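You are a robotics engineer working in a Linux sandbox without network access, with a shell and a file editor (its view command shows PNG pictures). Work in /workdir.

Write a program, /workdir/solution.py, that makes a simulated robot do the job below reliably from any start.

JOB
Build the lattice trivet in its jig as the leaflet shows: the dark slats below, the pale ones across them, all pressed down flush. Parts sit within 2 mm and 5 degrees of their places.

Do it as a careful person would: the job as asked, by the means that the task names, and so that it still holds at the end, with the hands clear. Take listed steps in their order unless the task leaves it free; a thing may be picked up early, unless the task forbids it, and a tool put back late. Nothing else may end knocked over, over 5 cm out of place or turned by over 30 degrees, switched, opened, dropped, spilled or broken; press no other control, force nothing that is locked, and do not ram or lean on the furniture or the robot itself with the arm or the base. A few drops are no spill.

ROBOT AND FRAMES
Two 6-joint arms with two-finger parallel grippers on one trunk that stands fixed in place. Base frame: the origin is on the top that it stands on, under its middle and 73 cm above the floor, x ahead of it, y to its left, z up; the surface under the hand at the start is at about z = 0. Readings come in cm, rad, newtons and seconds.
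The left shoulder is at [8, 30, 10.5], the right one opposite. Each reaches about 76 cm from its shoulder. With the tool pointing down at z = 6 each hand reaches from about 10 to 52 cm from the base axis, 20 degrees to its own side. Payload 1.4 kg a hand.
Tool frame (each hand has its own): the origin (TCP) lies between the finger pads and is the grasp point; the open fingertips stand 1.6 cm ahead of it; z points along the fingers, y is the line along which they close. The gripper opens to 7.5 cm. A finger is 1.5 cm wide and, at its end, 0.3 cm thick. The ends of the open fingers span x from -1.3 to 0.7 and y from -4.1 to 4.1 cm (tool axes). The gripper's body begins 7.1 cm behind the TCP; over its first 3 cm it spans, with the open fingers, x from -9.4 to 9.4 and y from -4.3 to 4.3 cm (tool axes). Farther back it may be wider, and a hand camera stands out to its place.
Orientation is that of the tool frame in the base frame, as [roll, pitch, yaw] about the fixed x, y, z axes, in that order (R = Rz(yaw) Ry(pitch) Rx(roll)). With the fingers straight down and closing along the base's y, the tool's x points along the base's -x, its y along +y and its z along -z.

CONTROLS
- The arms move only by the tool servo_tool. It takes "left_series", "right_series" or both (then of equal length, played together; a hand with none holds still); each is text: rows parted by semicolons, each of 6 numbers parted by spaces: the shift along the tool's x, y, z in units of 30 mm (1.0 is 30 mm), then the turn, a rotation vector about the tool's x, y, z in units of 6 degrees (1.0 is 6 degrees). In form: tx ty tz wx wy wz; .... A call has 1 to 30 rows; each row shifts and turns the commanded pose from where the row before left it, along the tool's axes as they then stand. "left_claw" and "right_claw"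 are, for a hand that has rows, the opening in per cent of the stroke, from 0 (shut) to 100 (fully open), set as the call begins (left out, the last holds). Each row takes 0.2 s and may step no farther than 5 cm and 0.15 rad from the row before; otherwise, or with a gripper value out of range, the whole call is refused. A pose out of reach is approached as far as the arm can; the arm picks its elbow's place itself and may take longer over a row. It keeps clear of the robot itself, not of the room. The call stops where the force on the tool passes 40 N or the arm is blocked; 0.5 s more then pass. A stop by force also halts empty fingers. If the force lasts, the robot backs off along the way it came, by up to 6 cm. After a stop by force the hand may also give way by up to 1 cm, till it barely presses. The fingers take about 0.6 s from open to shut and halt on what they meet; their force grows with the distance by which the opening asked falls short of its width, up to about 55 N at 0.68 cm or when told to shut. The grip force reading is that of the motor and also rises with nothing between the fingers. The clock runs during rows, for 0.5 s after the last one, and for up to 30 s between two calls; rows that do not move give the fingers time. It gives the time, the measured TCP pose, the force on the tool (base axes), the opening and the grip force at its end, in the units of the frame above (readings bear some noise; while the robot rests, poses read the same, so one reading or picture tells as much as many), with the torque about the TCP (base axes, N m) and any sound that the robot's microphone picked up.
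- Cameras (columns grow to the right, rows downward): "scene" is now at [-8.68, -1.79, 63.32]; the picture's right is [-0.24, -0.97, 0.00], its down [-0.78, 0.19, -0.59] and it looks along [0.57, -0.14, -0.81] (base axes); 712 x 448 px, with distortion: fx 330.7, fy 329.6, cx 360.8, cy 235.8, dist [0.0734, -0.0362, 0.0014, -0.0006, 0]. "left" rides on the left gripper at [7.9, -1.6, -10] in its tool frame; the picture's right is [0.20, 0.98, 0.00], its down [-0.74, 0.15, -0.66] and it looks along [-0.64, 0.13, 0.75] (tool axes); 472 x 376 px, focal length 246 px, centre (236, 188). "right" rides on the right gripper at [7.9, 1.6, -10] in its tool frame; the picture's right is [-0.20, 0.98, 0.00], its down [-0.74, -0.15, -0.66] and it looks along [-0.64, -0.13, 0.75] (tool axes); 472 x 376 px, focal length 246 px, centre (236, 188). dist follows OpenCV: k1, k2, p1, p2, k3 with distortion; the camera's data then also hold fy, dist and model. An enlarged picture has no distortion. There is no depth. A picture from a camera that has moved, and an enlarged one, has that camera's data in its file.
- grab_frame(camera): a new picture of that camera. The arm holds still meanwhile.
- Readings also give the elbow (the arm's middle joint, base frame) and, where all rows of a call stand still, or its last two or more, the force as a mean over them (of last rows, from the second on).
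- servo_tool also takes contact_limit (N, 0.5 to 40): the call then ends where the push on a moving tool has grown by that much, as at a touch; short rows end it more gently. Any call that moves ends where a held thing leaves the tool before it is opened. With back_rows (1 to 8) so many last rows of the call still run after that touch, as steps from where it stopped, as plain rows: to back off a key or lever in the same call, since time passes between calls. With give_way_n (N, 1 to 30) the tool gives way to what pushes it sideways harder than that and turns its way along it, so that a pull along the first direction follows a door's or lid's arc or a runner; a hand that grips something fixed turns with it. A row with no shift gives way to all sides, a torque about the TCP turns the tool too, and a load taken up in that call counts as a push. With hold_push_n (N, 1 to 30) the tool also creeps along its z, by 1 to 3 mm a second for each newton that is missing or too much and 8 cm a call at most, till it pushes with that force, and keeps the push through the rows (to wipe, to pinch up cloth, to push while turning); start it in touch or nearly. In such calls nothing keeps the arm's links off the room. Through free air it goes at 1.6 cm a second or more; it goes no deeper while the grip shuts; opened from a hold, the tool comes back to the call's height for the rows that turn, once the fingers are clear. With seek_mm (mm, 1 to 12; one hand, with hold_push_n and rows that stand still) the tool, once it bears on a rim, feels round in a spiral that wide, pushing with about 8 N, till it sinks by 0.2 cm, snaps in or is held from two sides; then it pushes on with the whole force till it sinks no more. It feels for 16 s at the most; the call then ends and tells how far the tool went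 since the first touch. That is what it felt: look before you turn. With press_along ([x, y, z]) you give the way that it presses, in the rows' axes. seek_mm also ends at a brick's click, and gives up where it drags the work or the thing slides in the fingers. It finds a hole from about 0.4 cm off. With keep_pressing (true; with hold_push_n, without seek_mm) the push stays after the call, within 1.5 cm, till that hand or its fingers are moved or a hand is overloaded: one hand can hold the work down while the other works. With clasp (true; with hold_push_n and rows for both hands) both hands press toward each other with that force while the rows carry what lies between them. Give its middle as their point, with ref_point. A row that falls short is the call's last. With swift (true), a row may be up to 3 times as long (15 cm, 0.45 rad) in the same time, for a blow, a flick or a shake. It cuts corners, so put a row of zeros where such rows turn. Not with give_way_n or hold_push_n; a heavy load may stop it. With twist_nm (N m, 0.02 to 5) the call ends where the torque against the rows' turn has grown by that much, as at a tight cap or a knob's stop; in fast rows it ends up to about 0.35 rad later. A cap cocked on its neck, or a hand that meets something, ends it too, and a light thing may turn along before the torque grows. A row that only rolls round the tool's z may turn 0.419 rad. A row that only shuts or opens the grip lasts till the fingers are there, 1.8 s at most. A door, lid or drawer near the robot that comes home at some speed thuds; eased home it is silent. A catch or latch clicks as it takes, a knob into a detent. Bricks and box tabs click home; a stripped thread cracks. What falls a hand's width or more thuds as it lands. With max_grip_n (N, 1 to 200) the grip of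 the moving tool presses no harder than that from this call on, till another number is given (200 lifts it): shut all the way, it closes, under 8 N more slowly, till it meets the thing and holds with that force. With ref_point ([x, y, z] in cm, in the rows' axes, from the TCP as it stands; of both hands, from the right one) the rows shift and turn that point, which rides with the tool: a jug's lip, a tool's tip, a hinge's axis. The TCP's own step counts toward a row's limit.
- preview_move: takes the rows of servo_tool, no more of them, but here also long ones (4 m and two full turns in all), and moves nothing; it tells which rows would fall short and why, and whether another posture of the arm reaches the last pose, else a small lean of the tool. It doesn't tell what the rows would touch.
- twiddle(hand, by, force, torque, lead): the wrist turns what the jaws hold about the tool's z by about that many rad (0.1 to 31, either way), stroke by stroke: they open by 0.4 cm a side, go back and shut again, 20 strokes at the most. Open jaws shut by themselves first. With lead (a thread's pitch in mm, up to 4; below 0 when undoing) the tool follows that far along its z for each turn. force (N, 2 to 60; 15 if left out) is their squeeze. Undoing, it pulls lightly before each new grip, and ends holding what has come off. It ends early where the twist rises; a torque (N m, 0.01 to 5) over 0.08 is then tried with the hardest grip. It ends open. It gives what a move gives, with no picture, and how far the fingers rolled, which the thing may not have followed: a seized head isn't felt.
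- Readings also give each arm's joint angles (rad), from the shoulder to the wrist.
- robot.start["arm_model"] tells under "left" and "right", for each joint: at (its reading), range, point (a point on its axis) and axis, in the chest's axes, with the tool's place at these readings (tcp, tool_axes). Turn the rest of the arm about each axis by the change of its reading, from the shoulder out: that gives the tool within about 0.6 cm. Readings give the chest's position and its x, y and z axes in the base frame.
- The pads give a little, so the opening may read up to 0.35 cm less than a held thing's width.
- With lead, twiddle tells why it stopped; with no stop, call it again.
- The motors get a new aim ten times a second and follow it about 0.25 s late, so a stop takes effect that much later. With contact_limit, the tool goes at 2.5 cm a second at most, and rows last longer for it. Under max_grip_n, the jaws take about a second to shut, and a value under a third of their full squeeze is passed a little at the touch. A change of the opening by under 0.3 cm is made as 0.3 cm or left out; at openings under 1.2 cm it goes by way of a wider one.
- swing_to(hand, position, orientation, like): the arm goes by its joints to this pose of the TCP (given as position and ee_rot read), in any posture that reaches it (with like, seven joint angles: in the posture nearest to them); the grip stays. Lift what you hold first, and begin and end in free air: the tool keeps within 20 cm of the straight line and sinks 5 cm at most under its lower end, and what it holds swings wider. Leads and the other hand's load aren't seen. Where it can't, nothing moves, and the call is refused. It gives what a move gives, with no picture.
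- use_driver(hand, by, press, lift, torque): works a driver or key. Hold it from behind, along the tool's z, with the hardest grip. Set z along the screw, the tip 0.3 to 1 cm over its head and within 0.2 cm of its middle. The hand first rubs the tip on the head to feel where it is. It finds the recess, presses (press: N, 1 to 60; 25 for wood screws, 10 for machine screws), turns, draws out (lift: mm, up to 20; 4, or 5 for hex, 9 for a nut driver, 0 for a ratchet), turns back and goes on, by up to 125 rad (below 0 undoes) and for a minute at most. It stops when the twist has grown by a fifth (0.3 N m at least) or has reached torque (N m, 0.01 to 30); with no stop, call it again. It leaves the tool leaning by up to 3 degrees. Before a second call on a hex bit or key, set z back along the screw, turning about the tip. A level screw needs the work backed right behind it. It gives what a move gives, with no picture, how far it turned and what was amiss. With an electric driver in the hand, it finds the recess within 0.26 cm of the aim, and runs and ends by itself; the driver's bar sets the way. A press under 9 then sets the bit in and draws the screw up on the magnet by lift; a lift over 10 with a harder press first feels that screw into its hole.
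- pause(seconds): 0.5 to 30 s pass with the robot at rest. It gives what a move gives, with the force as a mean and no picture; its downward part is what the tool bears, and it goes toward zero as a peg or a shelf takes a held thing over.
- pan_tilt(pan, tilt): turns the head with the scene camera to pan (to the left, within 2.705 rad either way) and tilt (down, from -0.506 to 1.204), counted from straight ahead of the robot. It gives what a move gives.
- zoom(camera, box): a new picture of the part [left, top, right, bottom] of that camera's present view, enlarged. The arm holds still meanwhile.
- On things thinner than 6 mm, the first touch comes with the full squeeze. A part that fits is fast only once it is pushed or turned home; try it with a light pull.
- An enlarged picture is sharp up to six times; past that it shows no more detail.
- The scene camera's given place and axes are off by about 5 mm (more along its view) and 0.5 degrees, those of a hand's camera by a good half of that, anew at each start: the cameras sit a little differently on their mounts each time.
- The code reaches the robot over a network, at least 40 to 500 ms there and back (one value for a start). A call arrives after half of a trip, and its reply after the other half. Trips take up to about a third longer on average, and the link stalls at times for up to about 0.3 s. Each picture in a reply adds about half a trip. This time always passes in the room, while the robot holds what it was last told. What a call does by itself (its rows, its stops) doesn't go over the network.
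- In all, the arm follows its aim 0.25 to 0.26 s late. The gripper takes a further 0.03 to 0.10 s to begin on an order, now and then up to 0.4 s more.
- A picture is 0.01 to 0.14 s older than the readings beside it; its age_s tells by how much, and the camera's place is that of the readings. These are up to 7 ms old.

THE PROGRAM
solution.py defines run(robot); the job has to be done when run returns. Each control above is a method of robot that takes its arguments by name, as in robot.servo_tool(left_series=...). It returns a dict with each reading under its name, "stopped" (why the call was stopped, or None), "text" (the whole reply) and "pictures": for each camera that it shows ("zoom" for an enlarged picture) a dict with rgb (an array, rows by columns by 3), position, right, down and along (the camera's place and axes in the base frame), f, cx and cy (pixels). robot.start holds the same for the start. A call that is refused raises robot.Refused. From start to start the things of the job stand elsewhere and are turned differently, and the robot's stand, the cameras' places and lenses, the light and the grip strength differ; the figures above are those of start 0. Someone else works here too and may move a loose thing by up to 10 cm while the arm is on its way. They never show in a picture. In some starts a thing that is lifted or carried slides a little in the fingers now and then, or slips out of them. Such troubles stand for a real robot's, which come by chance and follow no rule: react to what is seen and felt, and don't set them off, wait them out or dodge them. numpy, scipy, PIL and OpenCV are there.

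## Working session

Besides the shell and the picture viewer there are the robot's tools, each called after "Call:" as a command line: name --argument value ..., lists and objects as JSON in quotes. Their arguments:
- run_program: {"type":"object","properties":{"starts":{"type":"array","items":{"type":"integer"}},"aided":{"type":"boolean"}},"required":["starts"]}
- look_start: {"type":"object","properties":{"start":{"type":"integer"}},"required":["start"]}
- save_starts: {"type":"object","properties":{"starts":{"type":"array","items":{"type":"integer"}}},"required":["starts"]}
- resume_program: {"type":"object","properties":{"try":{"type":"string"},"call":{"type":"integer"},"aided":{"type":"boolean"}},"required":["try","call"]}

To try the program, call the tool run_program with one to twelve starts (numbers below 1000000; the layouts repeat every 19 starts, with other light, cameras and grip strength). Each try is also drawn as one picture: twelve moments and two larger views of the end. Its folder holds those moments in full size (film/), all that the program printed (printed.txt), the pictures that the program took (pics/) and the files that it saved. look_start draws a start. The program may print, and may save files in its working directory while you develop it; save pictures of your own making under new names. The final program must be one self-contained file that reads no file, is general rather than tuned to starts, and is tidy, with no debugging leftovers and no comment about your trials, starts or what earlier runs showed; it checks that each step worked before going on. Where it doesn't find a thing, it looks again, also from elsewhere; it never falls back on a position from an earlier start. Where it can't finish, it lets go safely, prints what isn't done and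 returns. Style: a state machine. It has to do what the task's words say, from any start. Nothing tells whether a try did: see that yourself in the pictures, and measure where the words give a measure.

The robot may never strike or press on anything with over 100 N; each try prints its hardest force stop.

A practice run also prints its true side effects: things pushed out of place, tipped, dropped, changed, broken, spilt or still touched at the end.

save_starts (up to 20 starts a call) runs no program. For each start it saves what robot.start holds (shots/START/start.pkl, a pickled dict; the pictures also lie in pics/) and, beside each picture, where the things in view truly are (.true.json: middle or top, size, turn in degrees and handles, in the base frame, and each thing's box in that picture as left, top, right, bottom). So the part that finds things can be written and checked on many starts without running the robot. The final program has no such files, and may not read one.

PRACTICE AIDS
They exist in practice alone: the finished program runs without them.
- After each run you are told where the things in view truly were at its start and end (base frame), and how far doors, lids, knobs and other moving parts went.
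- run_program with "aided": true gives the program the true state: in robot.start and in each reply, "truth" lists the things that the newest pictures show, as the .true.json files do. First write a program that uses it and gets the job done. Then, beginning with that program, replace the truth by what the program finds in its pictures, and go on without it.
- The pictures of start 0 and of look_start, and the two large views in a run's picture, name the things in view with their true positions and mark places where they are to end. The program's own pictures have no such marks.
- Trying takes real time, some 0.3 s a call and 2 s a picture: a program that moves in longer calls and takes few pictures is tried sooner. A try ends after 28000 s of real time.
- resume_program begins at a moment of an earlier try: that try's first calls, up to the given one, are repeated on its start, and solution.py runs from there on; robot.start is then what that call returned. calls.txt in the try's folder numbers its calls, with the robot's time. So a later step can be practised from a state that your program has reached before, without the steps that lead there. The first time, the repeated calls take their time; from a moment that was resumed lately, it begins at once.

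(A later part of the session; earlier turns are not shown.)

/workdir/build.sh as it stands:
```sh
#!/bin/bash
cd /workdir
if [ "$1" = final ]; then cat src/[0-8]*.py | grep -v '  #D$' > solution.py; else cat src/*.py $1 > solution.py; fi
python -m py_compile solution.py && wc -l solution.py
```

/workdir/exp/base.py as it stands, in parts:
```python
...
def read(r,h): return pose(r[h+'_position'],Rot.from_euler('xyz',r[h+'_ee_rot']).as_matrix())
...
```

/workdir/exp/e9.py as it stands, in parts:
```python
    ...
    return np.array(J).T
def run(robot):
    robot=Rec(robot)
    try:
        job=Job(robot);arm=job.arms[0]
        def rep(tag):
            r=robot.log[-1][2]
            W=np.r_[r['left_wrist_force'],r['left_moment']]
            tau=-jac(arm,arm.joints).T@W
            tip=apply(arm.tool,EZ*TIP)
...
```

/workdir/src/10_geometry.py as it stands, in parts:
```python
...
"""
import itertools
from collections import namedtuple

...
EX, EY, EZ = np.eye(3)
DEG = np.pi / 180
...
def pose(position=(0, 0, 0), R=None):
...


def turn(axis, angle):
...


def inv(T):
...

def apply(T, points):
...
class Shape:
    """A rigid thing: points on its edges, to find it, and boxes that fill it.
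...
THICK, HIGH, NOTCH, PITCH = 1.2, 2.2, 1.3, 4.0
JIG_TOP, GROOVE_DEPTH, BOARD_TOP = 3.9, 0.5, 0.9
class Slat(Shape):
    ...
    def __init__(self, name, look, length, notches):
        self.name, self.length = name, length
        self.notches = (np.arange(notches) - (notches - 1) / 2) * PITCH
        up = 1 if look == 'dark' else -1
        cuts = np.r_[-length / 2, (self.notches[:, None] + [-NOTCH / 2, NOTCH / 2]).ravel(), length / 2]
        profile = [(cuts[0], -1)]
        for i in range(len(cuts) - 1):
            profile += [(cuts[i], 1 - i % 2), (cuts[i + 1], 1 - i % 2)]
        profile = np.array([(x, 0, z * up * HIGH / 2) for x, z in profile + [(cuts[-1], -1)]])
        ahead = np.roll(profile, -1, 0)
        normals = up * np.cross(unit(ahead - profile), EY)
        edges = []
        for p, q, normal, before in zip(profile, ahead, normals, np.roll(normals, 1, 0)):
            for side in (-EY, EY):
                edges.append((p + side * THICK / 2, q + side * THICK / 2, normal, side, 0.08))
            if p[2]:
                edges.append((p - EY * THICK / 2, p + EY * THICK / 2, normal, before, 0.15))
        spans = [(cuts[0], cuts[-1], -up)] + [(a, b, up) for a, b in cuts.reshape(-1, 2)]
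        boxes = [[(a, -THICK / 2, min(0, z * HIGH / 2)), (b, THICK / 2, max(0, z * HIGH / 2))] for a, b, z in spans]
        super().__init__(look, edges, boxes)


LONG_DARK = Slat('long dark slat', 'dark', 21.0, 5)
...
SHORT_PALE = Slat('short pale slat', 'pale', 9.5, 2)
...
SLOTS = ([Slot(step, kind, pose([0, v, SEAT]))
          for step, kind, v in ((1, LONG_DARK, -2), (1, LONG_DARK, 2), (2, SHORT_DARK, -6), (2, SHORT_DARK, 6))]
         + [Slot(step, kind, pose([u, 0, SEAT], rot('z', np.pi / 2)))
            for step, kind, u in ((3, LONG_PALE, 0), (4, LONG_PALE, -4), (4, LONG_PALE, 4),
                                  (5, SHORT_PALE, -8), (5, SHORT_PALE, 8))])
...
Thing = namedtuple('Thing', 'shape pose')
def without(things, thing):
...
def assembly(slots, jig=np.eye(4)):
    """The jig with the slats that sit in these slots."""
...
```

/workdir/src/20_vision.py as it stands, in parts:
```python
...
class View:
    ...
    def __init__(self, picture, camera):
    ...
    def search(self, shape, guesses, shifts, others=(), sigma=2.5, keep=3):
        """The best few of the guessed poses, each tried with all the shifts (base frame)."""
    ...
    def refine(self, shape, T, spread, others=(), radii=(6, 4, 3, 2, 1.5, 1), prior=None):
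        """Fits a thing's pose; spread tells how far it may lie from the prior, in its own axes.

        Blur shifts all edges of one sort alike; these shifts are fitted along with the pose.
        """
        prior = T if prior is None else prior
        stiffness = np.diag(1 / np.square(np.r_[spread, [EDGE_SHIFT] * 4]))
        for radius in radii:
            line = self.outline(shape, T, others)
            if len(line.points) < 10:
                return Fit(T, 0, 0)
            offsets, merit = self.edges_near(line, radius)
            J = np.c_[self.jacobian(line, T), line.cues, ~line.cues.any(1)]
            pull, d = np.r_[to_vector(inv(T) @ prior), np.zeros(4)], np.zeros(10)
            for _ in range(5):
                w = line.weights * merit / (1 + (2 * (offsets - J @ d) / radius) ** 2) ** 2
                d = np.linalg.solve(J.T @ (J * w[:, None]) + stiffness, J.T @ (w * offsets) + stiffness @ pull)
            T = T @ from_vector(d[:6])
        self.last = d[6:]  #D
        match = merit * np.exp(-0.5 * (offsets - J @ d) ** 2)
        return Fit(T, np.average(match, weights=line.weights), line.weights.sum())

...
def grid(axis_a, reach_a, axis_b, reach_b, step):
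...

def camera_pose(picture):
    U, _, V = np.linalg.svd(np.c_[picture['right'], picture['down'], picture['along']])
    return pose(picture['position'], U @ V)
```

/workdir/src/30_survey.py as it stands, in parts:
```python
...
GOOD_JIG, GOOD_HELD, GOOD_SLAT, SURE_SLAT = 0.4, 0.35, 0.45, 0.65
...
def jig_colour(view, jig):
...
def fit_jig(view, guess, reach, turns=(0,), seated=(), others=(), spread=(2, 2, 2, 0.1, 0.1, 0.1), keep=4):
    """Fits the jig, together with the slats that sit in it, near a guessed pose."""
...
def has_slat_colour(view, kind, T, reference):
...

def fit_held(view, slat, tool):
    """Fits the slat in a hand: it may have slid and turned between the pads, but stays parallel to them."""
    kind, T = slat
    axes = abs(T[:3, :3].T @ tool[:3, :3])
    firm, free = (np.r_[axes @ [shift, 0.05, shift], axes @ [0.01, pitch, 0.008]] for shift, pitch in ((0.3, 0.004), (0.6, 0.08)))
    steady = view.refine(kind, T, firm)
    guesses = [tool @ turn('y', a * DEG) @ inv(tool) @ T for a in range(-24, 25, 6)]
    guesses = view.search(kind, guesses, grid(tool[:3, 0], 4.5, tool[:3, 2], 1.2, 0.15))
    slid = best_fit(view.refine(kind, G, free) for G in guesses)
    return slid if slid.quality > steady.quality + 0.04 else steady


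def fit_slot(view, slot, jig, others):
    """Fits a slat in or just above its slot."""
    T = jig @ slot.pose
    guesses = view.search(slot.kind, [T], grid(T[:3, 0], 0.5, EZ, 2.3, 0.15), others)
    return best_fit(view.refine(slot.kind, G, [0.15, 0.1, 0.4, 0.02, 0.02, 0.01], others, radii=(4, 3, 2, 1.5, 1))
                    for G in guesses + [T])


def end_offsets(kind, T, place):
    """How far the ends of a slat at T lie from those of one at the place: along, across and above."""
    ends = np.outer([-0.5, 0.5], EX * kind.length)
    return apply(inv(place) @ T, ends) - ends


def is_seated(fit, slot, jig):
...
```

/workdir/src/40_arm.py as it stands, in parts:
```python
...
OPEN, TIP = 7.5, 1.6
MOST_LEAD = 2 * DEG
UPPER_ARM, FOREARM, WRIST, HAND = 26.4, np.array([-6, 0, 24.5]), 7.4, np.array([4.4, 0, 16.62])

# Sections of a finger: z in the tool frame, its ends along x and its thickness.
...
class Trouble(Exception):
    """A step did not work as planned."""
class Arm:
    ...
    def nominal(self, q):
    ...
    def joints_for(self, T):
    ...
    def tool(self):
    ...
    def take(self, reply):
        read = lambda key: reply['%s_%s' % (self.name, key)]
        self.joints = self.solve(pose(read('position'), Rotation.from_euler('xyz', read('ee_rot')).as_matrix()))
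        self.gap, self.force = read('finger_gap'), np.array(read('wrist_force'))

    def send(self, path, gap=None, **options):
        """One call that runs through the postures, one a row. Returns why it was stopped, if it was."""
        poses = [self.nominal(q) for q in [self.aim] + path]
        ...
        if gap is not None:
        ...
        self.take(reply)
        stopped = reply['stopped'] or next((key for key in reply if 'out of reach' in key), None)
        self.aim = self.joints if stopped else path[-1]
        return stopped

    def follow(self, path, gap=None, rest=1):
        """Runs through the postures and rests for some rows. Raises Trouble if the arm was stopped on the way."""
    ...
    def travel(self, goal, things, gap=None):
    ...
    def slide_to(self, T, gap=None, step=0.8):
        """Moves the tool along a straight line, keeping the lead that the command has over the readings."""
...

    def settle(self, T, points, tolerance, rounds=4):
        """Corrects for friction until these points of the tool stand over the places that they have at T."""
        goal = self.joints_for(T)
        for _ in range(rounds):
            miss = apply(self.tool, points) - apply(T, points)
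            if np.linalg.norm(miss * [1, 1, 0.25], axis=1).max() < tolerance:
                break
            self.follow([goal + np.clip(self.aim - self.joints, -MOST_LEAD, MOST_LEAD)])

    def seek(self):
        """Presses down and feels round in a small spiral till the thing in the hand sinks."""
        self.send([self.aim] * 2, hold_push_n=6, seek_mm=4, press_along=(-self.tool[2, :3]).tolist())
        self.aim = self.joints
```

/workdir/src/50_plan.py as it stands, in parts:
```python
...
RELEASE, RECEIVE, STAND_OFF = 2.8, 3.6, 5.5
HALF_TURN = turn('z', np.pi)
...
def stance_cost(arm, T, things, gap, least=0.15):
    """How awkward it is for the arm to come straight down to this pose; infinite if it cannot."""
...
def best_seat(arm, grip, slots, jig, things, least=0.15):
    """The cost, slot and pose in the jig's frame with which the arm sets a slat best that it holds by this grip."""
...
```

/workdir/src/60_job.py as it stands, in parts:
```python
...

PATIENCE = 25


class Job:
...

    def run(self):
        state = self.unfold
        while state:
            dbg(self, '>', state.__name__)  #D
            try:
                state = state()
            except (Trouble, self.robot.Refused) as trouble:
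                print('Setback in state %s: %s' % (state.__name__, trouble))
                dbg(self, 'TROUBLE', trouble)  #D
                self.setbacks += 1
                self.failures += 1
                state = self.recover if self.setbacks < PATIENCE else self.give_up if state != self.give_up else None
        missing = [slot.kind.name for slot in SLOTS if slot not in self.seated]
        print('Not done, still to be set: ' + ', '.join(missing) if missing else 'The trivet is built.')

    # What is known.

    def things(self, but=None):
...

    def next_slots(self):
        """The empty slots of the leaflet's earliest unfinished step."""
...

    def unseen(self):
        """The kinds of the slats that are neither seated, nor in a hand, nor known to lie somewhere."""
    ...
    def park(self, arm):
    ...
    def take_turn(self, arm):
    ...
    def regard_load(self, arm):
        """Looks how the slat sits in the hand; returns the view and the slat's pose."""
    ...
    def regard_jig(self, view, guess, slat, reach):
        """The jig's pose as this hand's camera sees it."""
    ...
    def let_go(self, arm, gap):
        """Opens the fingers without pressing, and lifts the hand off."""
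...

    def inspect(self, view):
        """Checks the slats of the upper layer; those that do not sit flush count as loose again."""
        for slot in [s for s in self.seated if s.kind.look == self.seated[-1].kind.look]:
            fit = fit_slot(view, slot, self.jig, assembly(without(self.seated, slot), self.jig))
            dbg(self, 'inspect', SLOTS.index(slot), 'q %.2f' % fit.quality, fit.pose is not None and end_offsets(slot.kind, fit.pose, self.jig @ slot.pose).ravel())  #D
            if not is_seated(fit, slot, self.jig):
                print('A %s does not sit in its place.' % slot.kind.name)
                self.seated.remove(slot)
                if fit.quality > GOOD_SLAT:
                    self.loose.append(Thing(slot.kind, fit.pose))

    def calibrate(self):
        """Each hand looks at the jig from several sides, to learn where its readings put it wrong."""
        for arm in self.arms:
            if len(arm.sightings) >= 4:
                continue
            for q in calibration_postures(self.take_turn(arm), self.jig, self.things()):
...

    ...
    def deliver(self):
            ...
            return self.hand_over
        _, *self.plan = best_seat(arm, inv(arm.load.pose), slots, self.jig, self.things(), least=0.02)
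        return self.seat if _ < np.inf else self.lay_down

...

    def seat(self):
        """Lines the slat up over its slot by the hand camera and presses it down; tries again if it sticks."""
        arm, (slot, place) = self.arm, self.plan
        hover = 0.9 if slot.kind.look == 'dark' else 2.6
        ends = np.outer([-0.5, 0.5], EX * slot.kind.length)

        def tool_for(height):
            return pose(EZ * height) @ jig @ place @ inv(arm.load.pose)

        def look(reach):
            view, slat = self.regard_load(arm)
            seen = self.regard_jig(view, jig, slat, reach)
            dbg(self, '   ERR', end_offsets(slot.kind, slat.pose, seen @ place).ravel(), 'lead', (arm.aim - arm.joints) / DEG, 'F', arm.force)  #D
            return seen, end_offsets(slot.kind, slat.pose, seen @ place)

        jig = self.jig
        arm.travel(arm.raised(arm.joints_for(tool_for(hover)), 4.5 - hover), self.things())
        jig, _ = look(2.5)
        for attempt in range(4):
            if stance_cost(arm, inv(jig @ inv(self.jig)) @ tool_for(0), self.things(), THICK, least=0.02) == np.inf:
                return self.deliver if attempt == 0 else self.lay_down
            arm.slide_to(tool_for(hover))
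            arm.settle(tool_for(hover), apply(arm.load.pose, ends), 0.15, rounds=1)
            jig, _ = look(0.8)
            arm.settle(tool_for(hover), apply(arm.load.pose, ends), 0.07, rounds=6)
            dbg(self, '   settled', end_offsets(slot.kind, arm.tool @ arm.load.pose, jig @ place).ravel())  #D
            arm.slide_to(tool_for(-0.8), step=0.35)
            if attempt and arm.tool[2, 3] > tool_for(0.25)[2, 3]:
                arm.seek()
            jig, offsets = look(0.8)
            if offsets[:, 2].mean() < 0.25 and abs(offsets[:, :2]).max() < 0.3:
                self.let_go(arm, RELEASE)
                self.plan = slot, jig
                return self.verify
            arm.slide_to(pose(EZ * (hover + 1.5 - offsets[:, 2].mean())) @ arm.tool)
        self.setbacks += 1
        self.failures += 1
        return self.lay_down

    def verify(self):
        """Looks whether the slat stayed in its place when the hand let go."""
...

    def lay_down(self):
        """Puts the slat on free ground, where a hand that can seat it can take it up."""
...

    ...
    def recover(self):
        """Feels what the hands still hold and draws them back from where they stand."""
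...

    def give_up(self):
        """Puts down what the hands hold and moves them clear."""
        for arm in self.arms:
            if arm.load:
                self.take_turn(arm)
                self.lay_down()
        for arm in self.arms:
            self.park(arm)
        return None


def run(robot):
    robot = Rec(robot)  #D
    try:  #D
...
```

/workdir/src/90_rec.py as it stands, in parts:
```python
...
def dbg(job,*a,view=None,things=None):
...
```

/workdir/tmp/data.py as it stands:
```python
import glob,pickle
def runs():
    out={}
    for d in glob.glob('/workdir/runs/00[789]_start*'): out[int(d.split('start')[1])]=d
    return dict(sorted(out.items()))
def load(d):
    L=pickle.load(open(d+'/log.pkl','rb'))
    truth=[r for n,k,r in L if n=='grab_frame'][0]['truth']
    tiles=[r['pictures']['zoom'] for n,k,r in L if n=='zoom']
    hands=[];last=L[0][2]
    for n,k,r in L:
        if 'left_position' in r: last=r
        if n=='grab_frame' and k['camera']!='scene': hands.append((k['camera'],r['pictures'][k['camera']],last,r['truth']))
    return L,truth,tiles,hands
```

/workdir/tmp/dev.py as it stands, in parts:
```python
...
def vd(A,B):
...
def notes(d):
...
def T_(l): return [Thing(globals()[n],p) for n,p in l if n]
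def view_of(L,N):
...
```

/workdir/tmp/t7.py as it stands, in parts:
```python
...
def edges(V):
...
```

View /workdir/tmp/a.png

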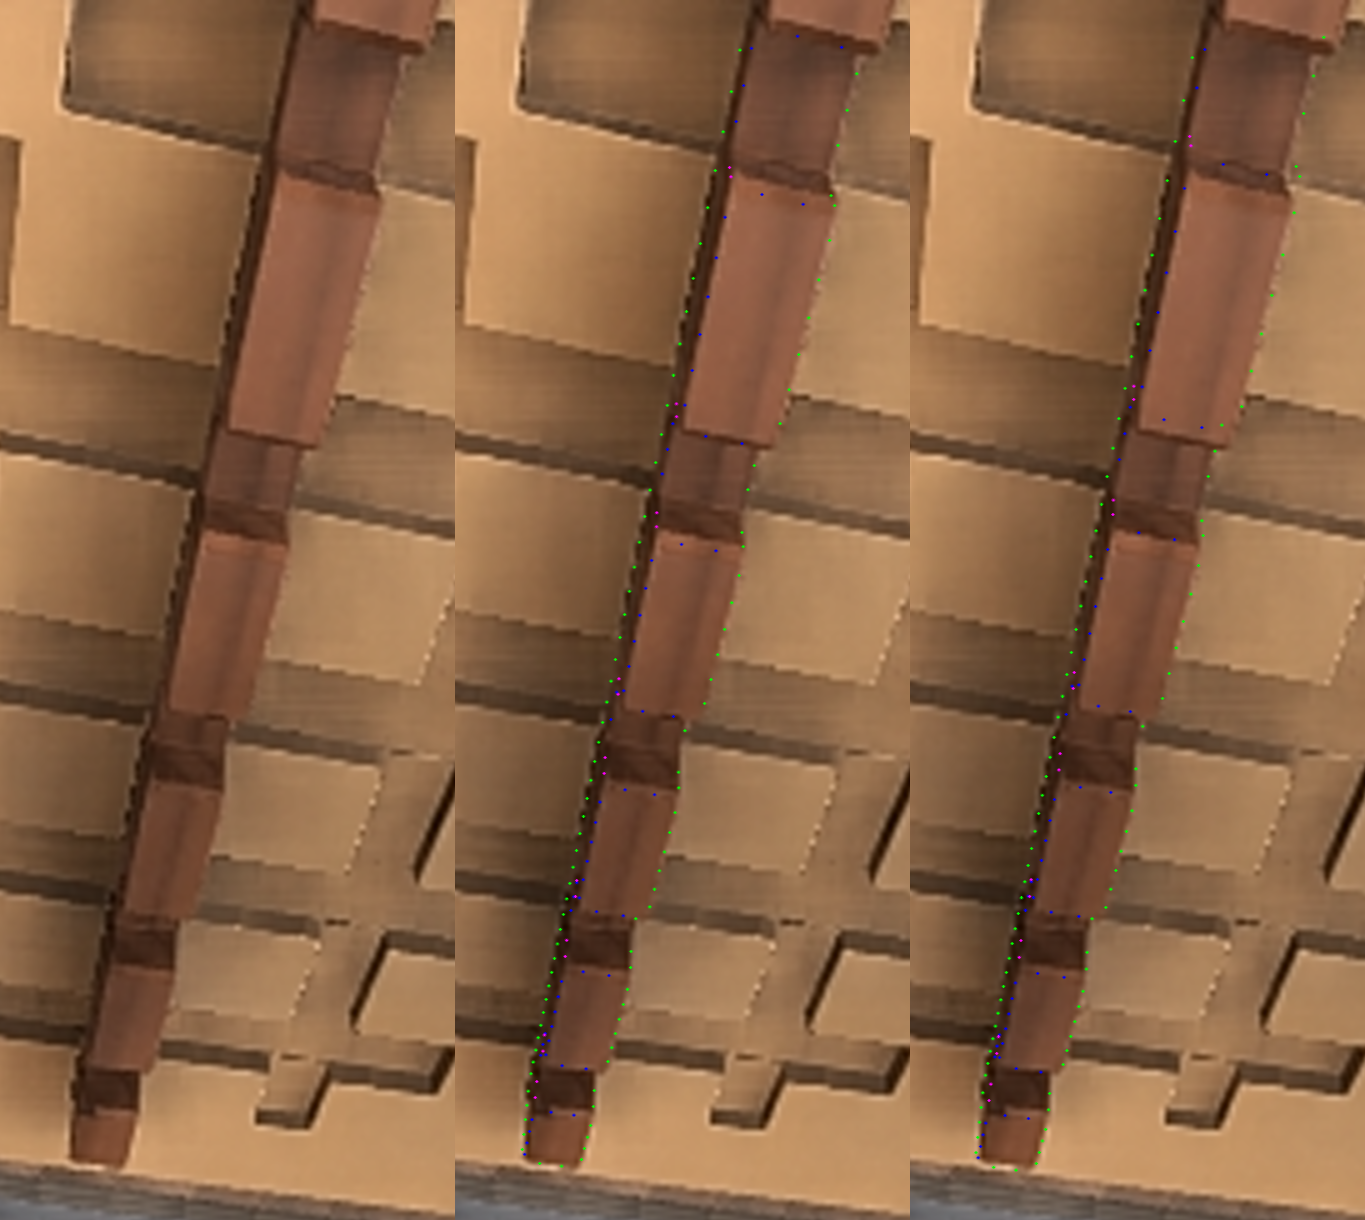

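```bash
cd /workdir; cat > tmp/t16.py <<'EOF'
exec(open('/workdir/tmp/dev.py').read())
import copy
def upper(kind):
    u=copy.copy(kind);u.edges=kind.edges[kind.edges[:,2]>-0.55];return u
def fit_slot2(view,slot,jig,others):
    T=jig@slot.pose;k=upper(slot.kind)
    guesses=view.search(k,[T],grid(T[:3,0],0.5,EZ,2.3,0.15),others)
    return max((view.refine(k,G,[0.15,0.1,0.4,0.02,0.02,0.01],others,radii=(4,3,2,1.5,1)) for G in guesses+[T]),key=lambda f:f.quality)
for run in ('015_start4','015_start13'):
    L,NN=notes(run)
    for i,N in enumerate(NN):
        if N['tag']=='verify':
            v=view_of(L,N);seated=[SLOTS[k] for k in N['seated']];slot=seated[-1]
            for EDGE_SHIFT in (0.5,):
                jig=fit_jig(v,NN[i-1]['things'][0][1],0.8,seated=seated,spread=(0.5,0.5,0.3,0.01,0.01,0.03),keep=1).pose;b=v.last
                f=fit_slot2(v,slot,jig,assembly(seated[:-1],jig))
                print(run,N['n'],slot.kind.name,'q %.2f'%f.quality,end_offsets(slot.kind,f.pose,jig@slot.pose).ravel(),v.last)
        if N['tag']=='survey' and N['n'] in ((68,114,150,194,224,256,277) if run=='015_start4' else (73,105,144,198)):
            v=view_of(L,N)
            slots=[SLOTS[k] for k in {68:[1],114:[1],150:[1,0],194:[1,0,3],224:[0,1,2,3],256:[0,1,2,3,4],277:[0,1,2,3,4],73:[1],105:[1,0],144:[0,1,3],198:[0,1,2,3]}[N['n']]]
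            jig=fit_jig(v,N['jig'],0.8,seated=slots,keep=1).pose
            print('  head',N['n'],vd(N['jig'],jig))
            for slot in slots[-2:]:
                f=fit_slot2(v,slot,jig,assembly(without(slots,slot),jig))
                print('     ',slot.kind.name,'q %.2f'%f.quality,end_offsets(slot.kind,f.pose,jig@slot.pose).ravel(),v.last)
EOF
python tmp/t16.py
```

```text
015_start4 55 long dark slat q 0.61 [-0.13  0.03  0.61 -0.13  0.02  0.35] [ 0.07  0.05  0.   -0.  ]
  head 68 [-0.  0.  0. -0.  0.  0.]
      long dark slat q 0.71 [-0.26 -0.08  0.36 -0.26 -0.01  0.01] [ 0.04 -0.19  0.   -0.04]
015_start4 101 long dark slat q 0.68 [ 0.07 -0.01  0.03  0.07 -0.01 -0.11] [-0.04  0.07  0.   -0.  ]
  head 114 [-0.    0.   -0.   -0.01  0.    0.  ]
      long dark slat q 0.71 [ 0.   -0.01  0.02  0.   -0.02 -0.02] [-0.04 -0.09  0.   -0.03]
015_start4 137 long dark slat q 0.66 [ 0.04  0.02  0.04  0.04 -0.01 -0.09] [-0.04  0.03  0.    0.02]
  head 150 [-0.   -0.01 -0.01 -0.   -0.01  0.  ]
      long dark slat q 0.57 [-0.   -0.01 -0.   -0.    0.01 -0.01] [ 0.1   0.01  0.   -0.03]
      long dark slat q 0.72 [-0.05 -0.03 -0.04 -0.05 -0.02  0.01] [-0.12 -0.12  0.   -0.04]
015_start4 181 short dark slat q 0.63 [-0.01  0.05  0.05 -0.01  0.04 -0.01] [-0.04  0.02  0.   -0.  ]
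  head 194 [-0.   -0.01 -0.02  0.01 -0.02  0.01]
      long dark slat q 0.72 [-0.03 -0.06 -0.09 -0.03 -0.08 -0.07] [-0.12 -0.12  0.   -0.04]
      short dark slat q 0.60 [-0.03  0.07  0.05 -0.03  0.07  0.02] [ 0.14 -0.04  0.   -0.04]
015_start4 211 short dark slat q 0.67 [0.03 0.03 0.04 0.03 0.01 0.  ] [-0.07  0.03  0.    0.02]
  head 224 [-0.   -0.02 -0.02  0.02 -0.02  0.01]
      short dark slat q 0.72 [-0.02 -0.   -0.02 -0.02 -0.01 -0.01] [-0.1  -0.12  0.   -0.02]
      short dark slat q 0.59 [-0.04  0.   -0.07 -0.04  0.   -0.09] [ 0.15 -0.04  0.   -0.04]
015_start4 243 long pale slat q 0.86 [ 0.02 -0.1  -0.02  0.02 -0.   -0.02] [-0.77  0.    0.    0.03]
  head 256 [ 0.   -0.   -0.01 -0.01  0.   -0.  ]
      short dark slat q 0.57 [-0.02 -0.07 -0.12 -0.02 -0.07 -0.13] [ 0.    0.02  0.   -0.02]
      long pale slat q 0.90 [-0.01 -0.04  0.01 -0.01  0.07  0.07] [-0.57  0.    0.   -0.07]
  head 277 [-0.   -0.   -0.   -0.   -0.02  0.01]
      short dark slat q 0.57 [-0.02 -0.07 -0.12 -0.02 -0.07 -0.13] [ 0.02  0.01  0.   -0.02]
      long pale slat q 0.90 [-0.43 -0.11 -0.77 -0.43 -0.02 -0.86] [-0.57  0.    0.   -0.07]
015_start13 60 long dark slat q 0.65 [ 0.02  0.05 -0.02  0.02 -0.02 -0.09] [-0.05  0.03  0.   -0.01]
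  head 73 [-0.   -0.   -0.   -0.01 -0.01  0.  ]
      long dark slat q 0.73 [-0.02 -0.05 -0.13 -0.02 -0.08 -0.09] [ 0.   -0.14  0.   -0.03]
015_start13 92 long dark slat q 0.67 [ 0.02 -0.01 -0.03  0.02  0.01 -0.11] [-0.07  0.06  0.    0.  ]
  head 105 [ 0.   -0.01 -0.01  0.01 -0.   -0.  ]
      long dark slat q 0.59 [-0.05  0.07  0.02 -0.05  0.04  0.1 ] [ 0.1   0.02  0.   -0.03]
      long dark slat q 0.73 [-0.04 -0.02 -0.01 -0.04 -0.   -0.05] [-0.02 -0.15  0.   -0.02]
015_start13 123 short dark slat q 0.60 [ 0.1   0.    0.05  0.1   0.01 -0.02] [ 0.02  0.14  0.   -0.04]
  head 144 [ 0.   -0.02 -0.02  0.01 -0.01  0.  ]
      long dark slat q 0.56 [-0.03  0.02 -0.08 -0.03 -0.01 -0.01] [ 0.18 -0.03  0.    0.07]
      short dark slat q 0.52 [ 0.01  0.01  0.01  0.01  0.01 -0.01] [ 0.13  0.02  0.   -0.06]
015_start13 177 short dark slat q 0.67 [ 0.14 -0.01 -0.01  0.14  0.03 -0.03] [-0.07  0.05  0.    0.05]
  head 198 [ 0.   -0.02 -0.03  0.03 -0.01  0.  ]
      short dark slat q 0.70 [ 0.03  0.01 -0.    0.03  0.   -0.03] [-0.09 -0.15  0.    0.  ]
      short dark slat q 0.53 [0.01 0.01 0.01 0.01 0.   0.  ] [ 0.12  0.01  0.   -0.06]
```

```bash
cd /workdir; cat > tmp/t18.py <<'EOF'
exec(open('/workdir/tmp/dev.py').read())
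# free fit of the held slat at moments when it was truly seated: residual against the slot
for run,ns in (('015_start4',(97,133,177,207,239)),('015_start13',(56,88,119,173))):
    L,NN=notes(run)
    for i,N in enumerate(NN):
        if N['tag'].startswith('held') and N['n'] in ns:
            v=view_of(L,N);kind,T=T_(N['things'])[0];a=0 if N['loads'][0] is not None else 1;tool=N['tools'][a]
            J=NN[i+1];jig=J['things'][0][1];seated=[SLOTS[k] for k in N['seated']]
            jig=fit_jig(v,jig,0.8,seated=seated,others=[Thing(kind,T)],spread=(0.5,0.5,0.3,0.01,0.01,0.03),keep=1).pose
            place=min((jig@s.pose@w for s in SLOTS if s.kind is kind for w in (pose(),HALF_TURN)),key=lambda P:abs(P-T).sum())
            k=i
            while not NN[k]['tag'].startswith(('lying','offered')): k-=1
            H0=NN[k+1]['loads'][a]
            print(run,N['n'],kind.name,'blind',end_offsets(kind,tool@H0,place).ravel(),'old',end_offsets(kind,T,place).ravel())
            for sp in ([0.6,0.05,0.6,0.01,0.004,0.008],[0.6,0.05,0.03,0.01,0.004,0.008],[0.6,0.05,0.6,0.01,0.08,0.008]):
                f=v.refine(kind,tool@H0,sp)
                print('        q %.2f'%f.quality,end_offsets(kind,f.pose,place).ravel(),v.last)
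EOF
python tmp/t18.py
```

```text
015_start4 97 long dark slat blind [ 0.01 -0.01  0.15  0.01 -0.08  0.04] old [ 0.06 -0.03 -0.02  0.06 -0.02 -0.14]
        q 0.62 [ 0.05 -0.02 -0.06  0.05 -0.02 -0.16] [0.02 0.01 0.   0.01]
        q 0.62 [ 0.09 -0.02  0.15  0.09  0.01  0.04] [ 0.    0.07  0.   -0.01]
        q 0.61 [ 0.02 -0.01  0.32  0.01 -0.05 -0.36] [-0.04 -0.05  0.    0.  ]
015_start4 133 long dark slat blind [-0.12  0.03  0.27 -0.12 -0.09  0.16] old [-0.04  0.03  0.11 -0.04 -0.02 -0.  ]
        q 0.60 [-0.06  0.01  0.07 -0.06 -0.03 -0.03] [-0.02  0.01  0.    0.02]
        q 0.61 [-0.01  0.    0.27 -0.01  0.01  0.15] [ 0.02  0.09  0.   -0.01]
        q 0.60 [-0.08  0.03  0.58 -0.1  -0.05 -0.29] [-0.06  0.02  0.    0.02]
015_start4 177 short dark slat blind [ 0.    0.02 -0.    0.   -0.03 -0.06] old [0.   0.05 0.1  0.   0.03 0.04]
        q 0.59 [-0.04  0.04  0.05 -0.04  0.02 -0.01] [-0.1  -0.02  0.   -0.01]
        q 0.58 [-0.07  0.04 -0.   -0.07  0.   -0.06] [-0.1  -0.07  0.   -0.01]
        q 0.59 [-0.05  0.04  0.07 -0.05  0.01 -0.06] [-0.09 -0.03  0.   -0.01]
015_start4 207 short dark slat blind [ 0.01  0.02  0.11  0.01 -0.06  0.17] old [ 0.02 -0.02  0.01  0.02 -0.07  0.07]
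        q 0.63 [ 0.11  0.   -0.06  0.11 -0.07  0.  ] [-0.03 -0.02  0.   -0.01]
        q 0.62 [-0.05 -0.04  0.1  -0.05 -0.07  0.17] [-0.02  0.2   0.   -0.  ]
        q 0.61 [ 0.08  0.   -0.24  0.07 -0.07  0.39] [-0.08  0.08  0.    0.01]
015_start4 239 long pale slat blind [ 0.08 -0.08  0.03  0.08  0.05 -0.02] old [ 0.08 -0.05  0.25  0.08 -0.01  0.23]
        q 0.55 [ 0.13 -0.06  0.17  0.13  0.01  0.12] [-0.12  0.    0.   -0.07]
        q 0.56 [ 0.09 -0.06  0.03  0.09  0.04 -0.02] [-0.2   0.    0.   -0.04]
        q 0.57 [ 0.11 -0.09  0.39  0.1   0.05 -0.08] [-0.15  0.    0.   -0.01]
015_start13 56 long dark slat blind [-0.11  0.08  0.34 -0.12 -0.05  0.17] old [-0.03  0.04  0.19 -0.03 -0.02  0.01]
        q 0.60 [-0.02  0.06  0.21 -0.02 -0.02  0.03] [ 0.03  0.02  0.   -0.  ]
        q 0.61 [0.01 0.06 0.34 0.01 0.01 0.16] [ 0.08  0.1   0.   -0.02]
        q 0.61 [-0.04  0.08  0.34 -0.05 -0.03 -0.03] [0.01 0.01 0.   0.01]
015_start13 88 long dark slat blind [ 0.03 -0.01  0.07  0.03  0.01  0.14] old [-0.04 -0.03 -0.02 -0.04  0.03  0.06]
        q 0.62 [-0.04 -0.03 -0.   -0.04  0.02  0.08] [-0.03  0.09  0.   -0.  ]
        q 0.63 [-0.06 -0.04  0.06 -0.06  0.02  0.14] [-0.03  0.13  0.    0.  ]
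        q 0.62 [-0.01 -0.02 -0.11 -0.02  0.    0.26] [-0.05  0.05  0.   -0.  ]
015_start13 119 short dark slat blind [-0.1   0.04  0.04 -0.1  -0.   -0.07] old [-0.07  0.   -0.06 -0.07  0.02 -0.17]
        q 0.59 [-0.06  0.02 -0.16 -0.06  0.01 -0.28] [-0.04  0.09  0.   -0.  ]
        q 0.57 [-0.09 -0.    0.04 -0.09 -0.01 -0.07] [0.02 0.18 0.   0.02]
        q 0.60 [-0.04  0.03 -0.3  -0.04 -0.01 -0.01] [-0.02  0.09  0.   -0.01]
015_start13 173 short dark slat blind [ 0.11  0.02  0.1   0.11 -0.    0.18] old [ 0.21 -0.02  0.02  0.21  0.08  0.09]
        q 0.54 [ 0.22 -0.02 -0.01  0.22  0.04  0.06] [-0.01  0.07  0.   -0.02]
        q 0.50 [0.08 0.01 0.1  0.08 0.03 0.17] [-0.01  0.1   0.   -0.02]
        q 0.52 [ 0.15 -0.    0.09  0.15  0.02 -0.12] [-0.01  0.06  0.    0.02]
```

```bash
cd /workdir; python - <<'EOF'
def sub(f,old,new):
    s=open(f).read(); assert s.count(old)==1,(f,old,s.count(old)); open(f,'w').write(s.replace(old,new))
def between(f,a,b,new):
    s=open(f).read(); i=s.index(a); j=s.index(b,i) if b else len(s); open(f,'w').write(s[:i]+new+s[j:])
G,V,S,A,P,J=['src/%s.py'%n for n in ('10_geometry','20_vision','30_survey','40_arm','50_plan','60_job')]
sub(G,"        super().__init__(look, edges, boxes)\n","""        super().__init__(look, edges, boxes)
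        self.upper_part = Shape(look, [e for e in edges if e[0][2] + e[1][2] > -HIGH / 2 - 0.1], boxes)
""")
between(S,"def fit_held(","def end_offsets",'''def fit_held(view, slat, tool):
    """Fits the slat in a hand: it may have slid and turned between the pads, but stays parallel to them."""
    kind, T = slat
    axes = abs(T[:3, :3].T @ tool[:3, :3])
    firm, free = (np.r_[axes @ [0.5, 0.05, depth], axes @ [0.01, pitch, 0.008]] for depth, pitch in ((0.05, 0.004), (0.6, 0.08)))
    turned = [tool @ turn('y', a * DEG) @ inv(tool) @ T for a in range(-24, 25, 6)]
    slid = view.search(kind, [T], grid(T[:3, 0], 4.5, T[:3, 2], 0, 0.1))
    turned = view.search(kind, turned, grid(tool[:3, 0], 4.5, tool[:3, 2], 1.2, 0.15))
    return simplest_fit([view.refine(kind, T, firm)], [view.refine(kind, G, firm) for G in slid],
                        [view.refine(kind, G, free) for G in turned])


def fit_slot(view, slot, jig, others):
    """Fits a slat in or just above its slot, by its upper edges."""
    shape, T, spread = slot.kind.upper_part, jig @ slot.pose, [0.15, 0.1, 0.4, 0.02, 0.02, 0.01]
    raised = view.search(shape, [T], grid(T[:3, 0], 0.5, EZ, 1.1, 0.1) + 1.3 * EZ, others)
    return simplest_fit(*([view.refine(shape, G, spread, others, radii=(4, 3, 2, 1.5, 1)) for G in guesses]
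                          for guesses in ([T], raised)))


''')
sub(V,"def camera_pose(",'''def simplest_fit(*groups):
    """The best fit of the first group, unless one of a later, bolder group is clearly better."""
    return max(((fit.quality - 0.04 * k, fit) for k, fits in enumerate(groups) for fit in fits), key=lambda f: f[0])[1]


def camera_pose(''')
sub(A,"MOST_LEAD = 2 * DEG\n","MOST_LEAD = 2 * DEG\nSTIFFNESS = np.array([8000, 8000, 8000, 1000, 1000, 1000])  # N cm per rad\n")
sub(A,"""        self.aim = self.joints if stopped else path[-1]
        return stopped
""","""        self.aim = path[-1]
        if stopped:
            self.reset_aim()
        return stopped

    def reset_aim(self):
        \"\"\"After a stop the commanded pose is not known: this commands the pose in which the arm stands.\"\"\"
        self.aim, T = self.joints, self.nominal(self.joints)
        with contextlib.suppress(self.robot.Refused):
            self.take(self.robot.swing_to(hand=self.name, position=T[:3, 3].tolist(), like=self.angles,
                                          orientation=Rotation.from_matrix(T[:3, :3]).as_euler('xyz').tolist()))
""")
sub(A,"self.gap, self.force = read('finger_gap'), np.array(read('wrist_force'))","self.gap, self.angles = read('finger_gap'), list(read('joint angles'))\n        self.force = np.array(read('wrist_force'))  #D")
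sub(G,"import itertools\n","import contextlib\nimport itertools\n")
between(A,"    def settle(",None,'''    def settle(self, T, points, tolerance, rounds=4):
        """Corrects for friction till these points of the tool stand over their places at T; tells if they do."""
        goal = self.joints_for(T)
        for left in range(rounds, -1, -1):
            miss = apply(self.tool, points) - apply(T, points)
            if np.linalg.norm(miss * [1, 1, 0.25], axis=1).max() < tolerance:
                return True
            if left:
                self.follow([goal + np.clip(self.aim - self.joints, -MOST_LEAD, MOST_LEAD)])
        return False

    def lead_for(self, q, force):
        """By how much the command has to lead the soft joints, for the fingertips to push with this force."""
        tips = np.array([apply(self.nominal(q + step), EZ * TIP) for step in np.eye(7, 6, -1) * 1e-3])
        return (tips[1:] - tips[0]) / 1e-3 @ force / STIFFNESS

    def press(self, force):
        """Presses straight down where the hand stands; a command that merely lies deeper would also push sideways."""
        self.follow([self.joints + self.lead_for(self.joints, -EZ * force)], rest=2)
''')
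between(J,"    def seat(self):","    def lay_down(",'''    def seat(self):
        """Lines the slat up over its slot by the hand camera and presses it down; tries again if it sticks."""
        arm, (slot, place) = self.arm, self.plan
        catch, halts = (GROOVE_DEPTH, [0.85]) if slot.kind.look == 'dark' else (HIGH / 2, [2.6, 1.45])
        ends = np.outer([-0.5, 0.5], EX * slot.kind.length)

        def tool_for(height, aside=(0, 0)):
            return pose([*aside, height]) @ jig @ place @ inv(arm.load.pose)

        def line_up(T, tolerance, rounds):
            return arm.settle(T, apply(arm.load.pose, ends), tolerance, rounds)

        def look(reach):
            view, slat = self.regard_load(arm)
            seen = self.regard_jig(view, jig, slat, reach)
            dbg(self, '   ERR', end_offsets(slot.kind, slat.pose, seen @ place).ravel(), 'lead', (arm.aim - arm.joints) / DEG, 'F', arm.force)  #D
            return seen, end_offsets(slot.kind, slat.pose, seen @ place)

        jig = self.jig
        arm.travel(arm.raised(arm.joints_for(tool_for(halts[0])), 4.5 - halts[0]), self.things())
        jig, _ = look(2.5)
        for attempt in range(7):
            if stance_cost(arm, self.jig @ place @ inv(arm.load.pose), self.things(), THICK, least=0.02) == np.inf:
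                break
            arm.slide_to(tool_for(halts[0]))
            line_up(tool_for(halts[0]), 0.15, 1)
            jig, _ = look(0.8)
            aside = self.random.normal(0, 0.03 * max(attempt - 1, 0), 2)
            if all(line_up(tool_for(height, aside), 0.07, 8) or line_up(tool_for(height, aside), 0.12, 3) for height in halts):
                dbg(self, '   settled', end_offsets(slot.kind, arm.tool @ arm.load.pose, jig @ place).ravel())  #D
                arm.slide_to(tool_for(catch - 0.55, aside), step=0.2)
                dbg(self, '   plunged', end_offsets(slot.kind, arm.tool @ arm.load.pose, jig @ place).ravel(), arm.force)  #D
                for force in (4, 9):
                    arm.press(force)
                    dbg(self, '   pressed', end_offsets(slot.kind, arm.tool @ arm.load.pose, jig @ place).ravel(), arm.force)  #D
                jig, offsets = look(0.8)
                arm.follow([arm.joints])
                if offsets[:, 2].mean() < catch / 2 and abs(offsets[:, :2]).max() < 0.3:
                    self.let_go(arm, RELEASE)
                    self.plan = slot, jig
                    return self.verify
            arm.slide_to(pose(EZ * (tool_for(halts[0] + 1)[2, 3] - arm.tool[2, 3])) @ arm.tool)
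        self.note_setback('the %s does not go into its slot' % slot.kind.name)
        return self.lay_down

    def verify(self):
        """Looks whether the slat stayed in its place when the hand let go."""
        arm, (slot, jig) = self.arm, self.plan
        arm.follow([arm.raised(arm.aim, 3)], OPEN, rest=3)
        view = arm.look()
        jig = self.regard_jig(view, jig, Thing(slot.kind, jig @ slot.pose), 0.8)
        fit = fit_slot(view, slot, jig, assembly(self.seated, jig))
        dbg(self, 'verify', SLOTS.index(slot), 'q %.2f' % fit.quality, fit.pose is not None and end_offsets(slot.kind, fit.pose, jig @ slot.pose).ravel(), view=view, things=[Thing(slot.kind, fit.pose)])  #D
        if fit.quality < GOOD_SLAT:
            raise Trouble('the %s is not seen in its slot' % slot.kind.name)
        if is_seated(fit, slot, jig):
            self.seated.append(slot)
            self.failures = 0
        else:
            self.note_setback('the %s does not sit flush' % slot.kind.name)
            self.loose.append(Thing(slot.kind, self.jig @ inv(jig) @ fit.pose))
        return self.choose

''')
between(J,"    def run(self):","        missing = [",'''    def run(self):
        state = self.unfold
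        for _ in range(MOST_STEPS):
            if state is None or self.setbacks >= PATIENCE:
                break
            dbg(self, '>', state.__name__)  #D
            try:
                state = state()
            except (Trouble, self.robot.Refused) as trouble:
                self.note_setback(trouble)
                state = self.recover
        if state is not None:
            self.give_up()
''')
sub(J,"    # What is known.\n",'''    def note_setback(self, what):
        print('Setback: %s.' % what)
        dbg(self, 'TROUBLE', what)  #D
        self.setbacks += 1
        self.failures += 1

    # What is known.
''')
sub(J,"PATIENCE = 25\n","PATIENCE, MOST_STEPS = 25, 400\nPATIENCE = 7  #D\n")
between(J,"    def give_up(self):","def run(robot)",'''    def give_up(self):
        """Puts down what the hands hold and moves them clear, as far as that can be done."""
        with contextlib.suppress(Trouble, self.robot.Refused):
            self.recover()
        for arm in sorted(self.arms, key=lambda a: bool(a.load)):
            with contextlib.suppress(Trouble, self.robot.Refused):
                if arm.load:
                    self.take_turn(arm)
                    self.lay_down()
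                self.park(arm)


''')
between(J,"    def inspect(self, view):","    def calibrate(",'''    def inspect(self, view):
        """Checks the slots of the upper layer; slats that do not sit flush in them count as loose."""
        upper = [slot for slot in self.seated if slot.kind.look == self.seated[-1].kind.look]
        for slot in upper + self.next_slots():
            was_seated, self.seated = slot in self.seated, without(self.seated, slot)
            fit = fit_slot(view, slot, self.jig, assembly(self.seated, self.jig))
            dbg(self, 'inspect', SLOTS.index(slot), was_seated, 'q %.2f' % fit.quality, fit.pose is not None and end_offsets(slot.kind, fit.pose, self.jig @ slot.pose).ravel())  #D
            if fit.quality > GOOD_SLAT and has_slat_colour(view, slot.kind, fit.pose, jig_colour(view, self.jig)):
                if is_seated(fit, slot, self.jig):
                    self.seated = sorted(self.seated + [slot], key=SLOTS.index)
                elif slot.kind in self.unseen():
                    self.loose.append(Thing(slot.kind, fit.pose))
            if was_seated and slot not in self.seated:
                self.note_setback('a %s does not sit in its place' % slot.kind.name)

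''')
sub(J,"""            self.failures += 1
            return self.lay_down
        giver.travel""","""            self.note_setback('the %s cannot be handed over' % kind.name)
            return self.lay_down
        giver.travel""")
sub(J,"""        _, *self.plan = best_seat(arm, inv(arm.load.pose), slots, self.jig, self.things(), least=0.02)
        return self.seat if _ < np.inf else self.lay_down""","""        cost, *self.plan = best_seat(arm, inv(arm.load.pose), slots, self.jig, self.things(), least=0.05)
        return self.seat if cost < np.inf else self.lay_down""")
sub(V,"        self.last = d[6:]  #D\n","")
EOF
./build.sh; python - <<'EOF'
exec(open('/workdir/tmp/dev.py').read())
for k in (LONG_DARK,SHORT_PALE): print(len(k.edges),len(k.upper_part.edges),k.upper_part.edges[:,2].min())
print(grid(EX,4.5,EZ,0,0.1).shape)
EOF
```

```text
1678 solution.py
284 176 -0.76
134 94 -0.76
(89, 3)
```

Call:
run_program --starts '[4,13]' --aided true

```text
start 4: the program ran to its end; ended at 1164 s after 706 calls; force stops 0; side effects: none; picture: runs/017_start4/film.png
truly, at the start (base frame, cm): trivet jig middle [38.0, 4.1, 2.0], turned -90.0 degrees; long walnut slat middle [36.7, 36.3, 2.0], turned -2.0 degrees; long walnut slat middle [47.1, 26.7, 2.0], turned -4.0 degrees; short walnut slat middle [32.3, 26.8, 2.0], turned -104.0 degrees; short walnut slat middle [47.7, 30.6, 2.0], turned 2.0 degrees; long maple slat middle [38.3, -16.8, 2.0], turned 6.0 degrees; long maple slat middle [38.1, -27.7, 2.0], turned -1.0 degrees; long maple slat middle [37.2, -32.4, 2.0], turned -2.0 degrees; short maple slat middle [38.0, -23.1, 2.0], turned -3.0 degrees; short maple slat middle [32.9, -39.2, 2.0], turned -151.0 degrees; dark slat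 board middle [38.6, 33.3, 0.5], turned -90.0 degrees; pale slat board middle [38.1, -27.7, 0.5], turned -92.0 degrees; orange featherboard middle [38.4, 61.0, 0.7], turned 1.0 degrees; trivet leaflet middle [66.0, 1.2, 13.3], turned -92.0 degrees; new featherboard middle [38.4, 70.5, 0.7], turned -4.0 degrees
truly, at the end (base frame, cm): trivet jig middle [38.0, 4.1, 2.0], turned -90.0 degrees; long walnut slat middle [36.0, 4.1, 4.5], turned -90.0 degrees; long walnut slat middle [40.0, 4.0, 4.5], turned -90.0 degrees; short walnut slat middle [32.0, 4.1, 4.5], turned -90.0 degrees; short walnut slat middle [44.0, 4.0, 4.5], turned -90.0 degrees; long maple slat middle [38.0, 8.0, 4.5], turned 0.0 degrees; long maple slat middle [37.9, 0.0, 4.5], turned 0.0 degrees; long maple slat middle [38.0, 4.0, 4.5], turned 0.0 degrees; short maple slat middle [30.0, -29.3, 2.0], turned -79.0 degrees; short maple slat middle [37.9, -4.0, 4.5], turned 180.0 degrees; orange featherboard middle [38.4, 61.0, 0.7], turned 1.0 degrees; new featherboard middle [38.4, 70.5, 0.7], turned -4.0 degrees
Setback: the fingers did not close on the long pale slat as they should.
Setback: the short pale slat does not sit flush.
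Setback: the short pale slat does not go into its slot.
Setback: a short pale slat does not sit in its place.
Setback: the short pale slat does not go into its slot.
Setback: the short pale slat does not sit flush.
Setback: the jig is not where it was.
Not done, still to be set: short pale slat

start 13: the program ran to its end; ended at 777 s after 466 calls; force stops 0; side effects: none; picture: runs/017_start13/film.png
truly, at the start (base frame, cm): trivet jig middle [35.3, 7.2, 2.0], turned -84.0 degrees; long walnut slat middle [36.2, 47.0, 2.0], turned -170.0 degrees; long walnut slat middle [37.6, 33.3, 2.0], turned 177.0 degrees; short walnut slat middle [36.3, 37.3, 2.0], turned 4.0 degrees; short walnut slat middle [39.4, 25.3, 0.6], turned -180.0 degrees; long maple slat middle [38.3, -14.4, 2.0], turned 2.0 degrees; long maple slat middle [38.1, -20.7, 2.0], turned -20.0 degrees; long maple slat middle [32.5, -31.0, 2.0], turned 1.0 degrees; short maple slat middle [48.1, -9.5, 0.6], turned -177.0 degrees; short maple slat middle [44.4, -34.6, 2.0], turned -8.0 degrees; pale slat board middle [37.6, -24.0, 0.5], turned -90.0 degrees; dark slat board middle [36.2, 40.3, 0.5], turned -88.0 degrees; trivet leaflet middle [67.0, 5.6, 13.3], turned -87.0 degrees; orange featherboard middle [38.4, 66.0, 0.7], turned 1.0 degrees
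truly, at the end (base frame, cm): trivet jig middle [35.3, 7.2, 2.0], turned -84.0 degrees; long walnut slat middle [37.2, 7.4, 4.5], turned 96.0 degrees; long walnut slat middle [33.3, 7.0, 4.5], turned 96.0 degrees; short walnut slat middle [29.3, 6.6, 4.5], turned -84.0 degrees; short walnut slat middle [41.2, 7.9, 4.5], turned -84.0 degrees; long maple slat middle [34.8, 11.2, 4.5], turned 6.0 degrees; long maple slat middle [35.7, 3.2, 4.5], turned 6.0 degrees; long maple slat middle [35.2, 7.2, 4.5], turned 6.0 degrees; short maple slat middle [34.4, 15.2, 4.5], turned -174.0 degrees; short maple slat middle [36.1, -0.7, 4.5], turned 6.0 degrees; orange featherboard middle [38.4, 66.0, 0.7], turned 1.0 degrees; new featherboard middle [38.4, 75.5, 0.7], turned -4.0 degrees; dark slat board middle [36.2, 40.3, 0.5], turned -88.0 degrees
Setback: the fingers did not close on the long dark slat as they should.
Setback: the short pale slat does not go into its slot.
The trivet is built.
```

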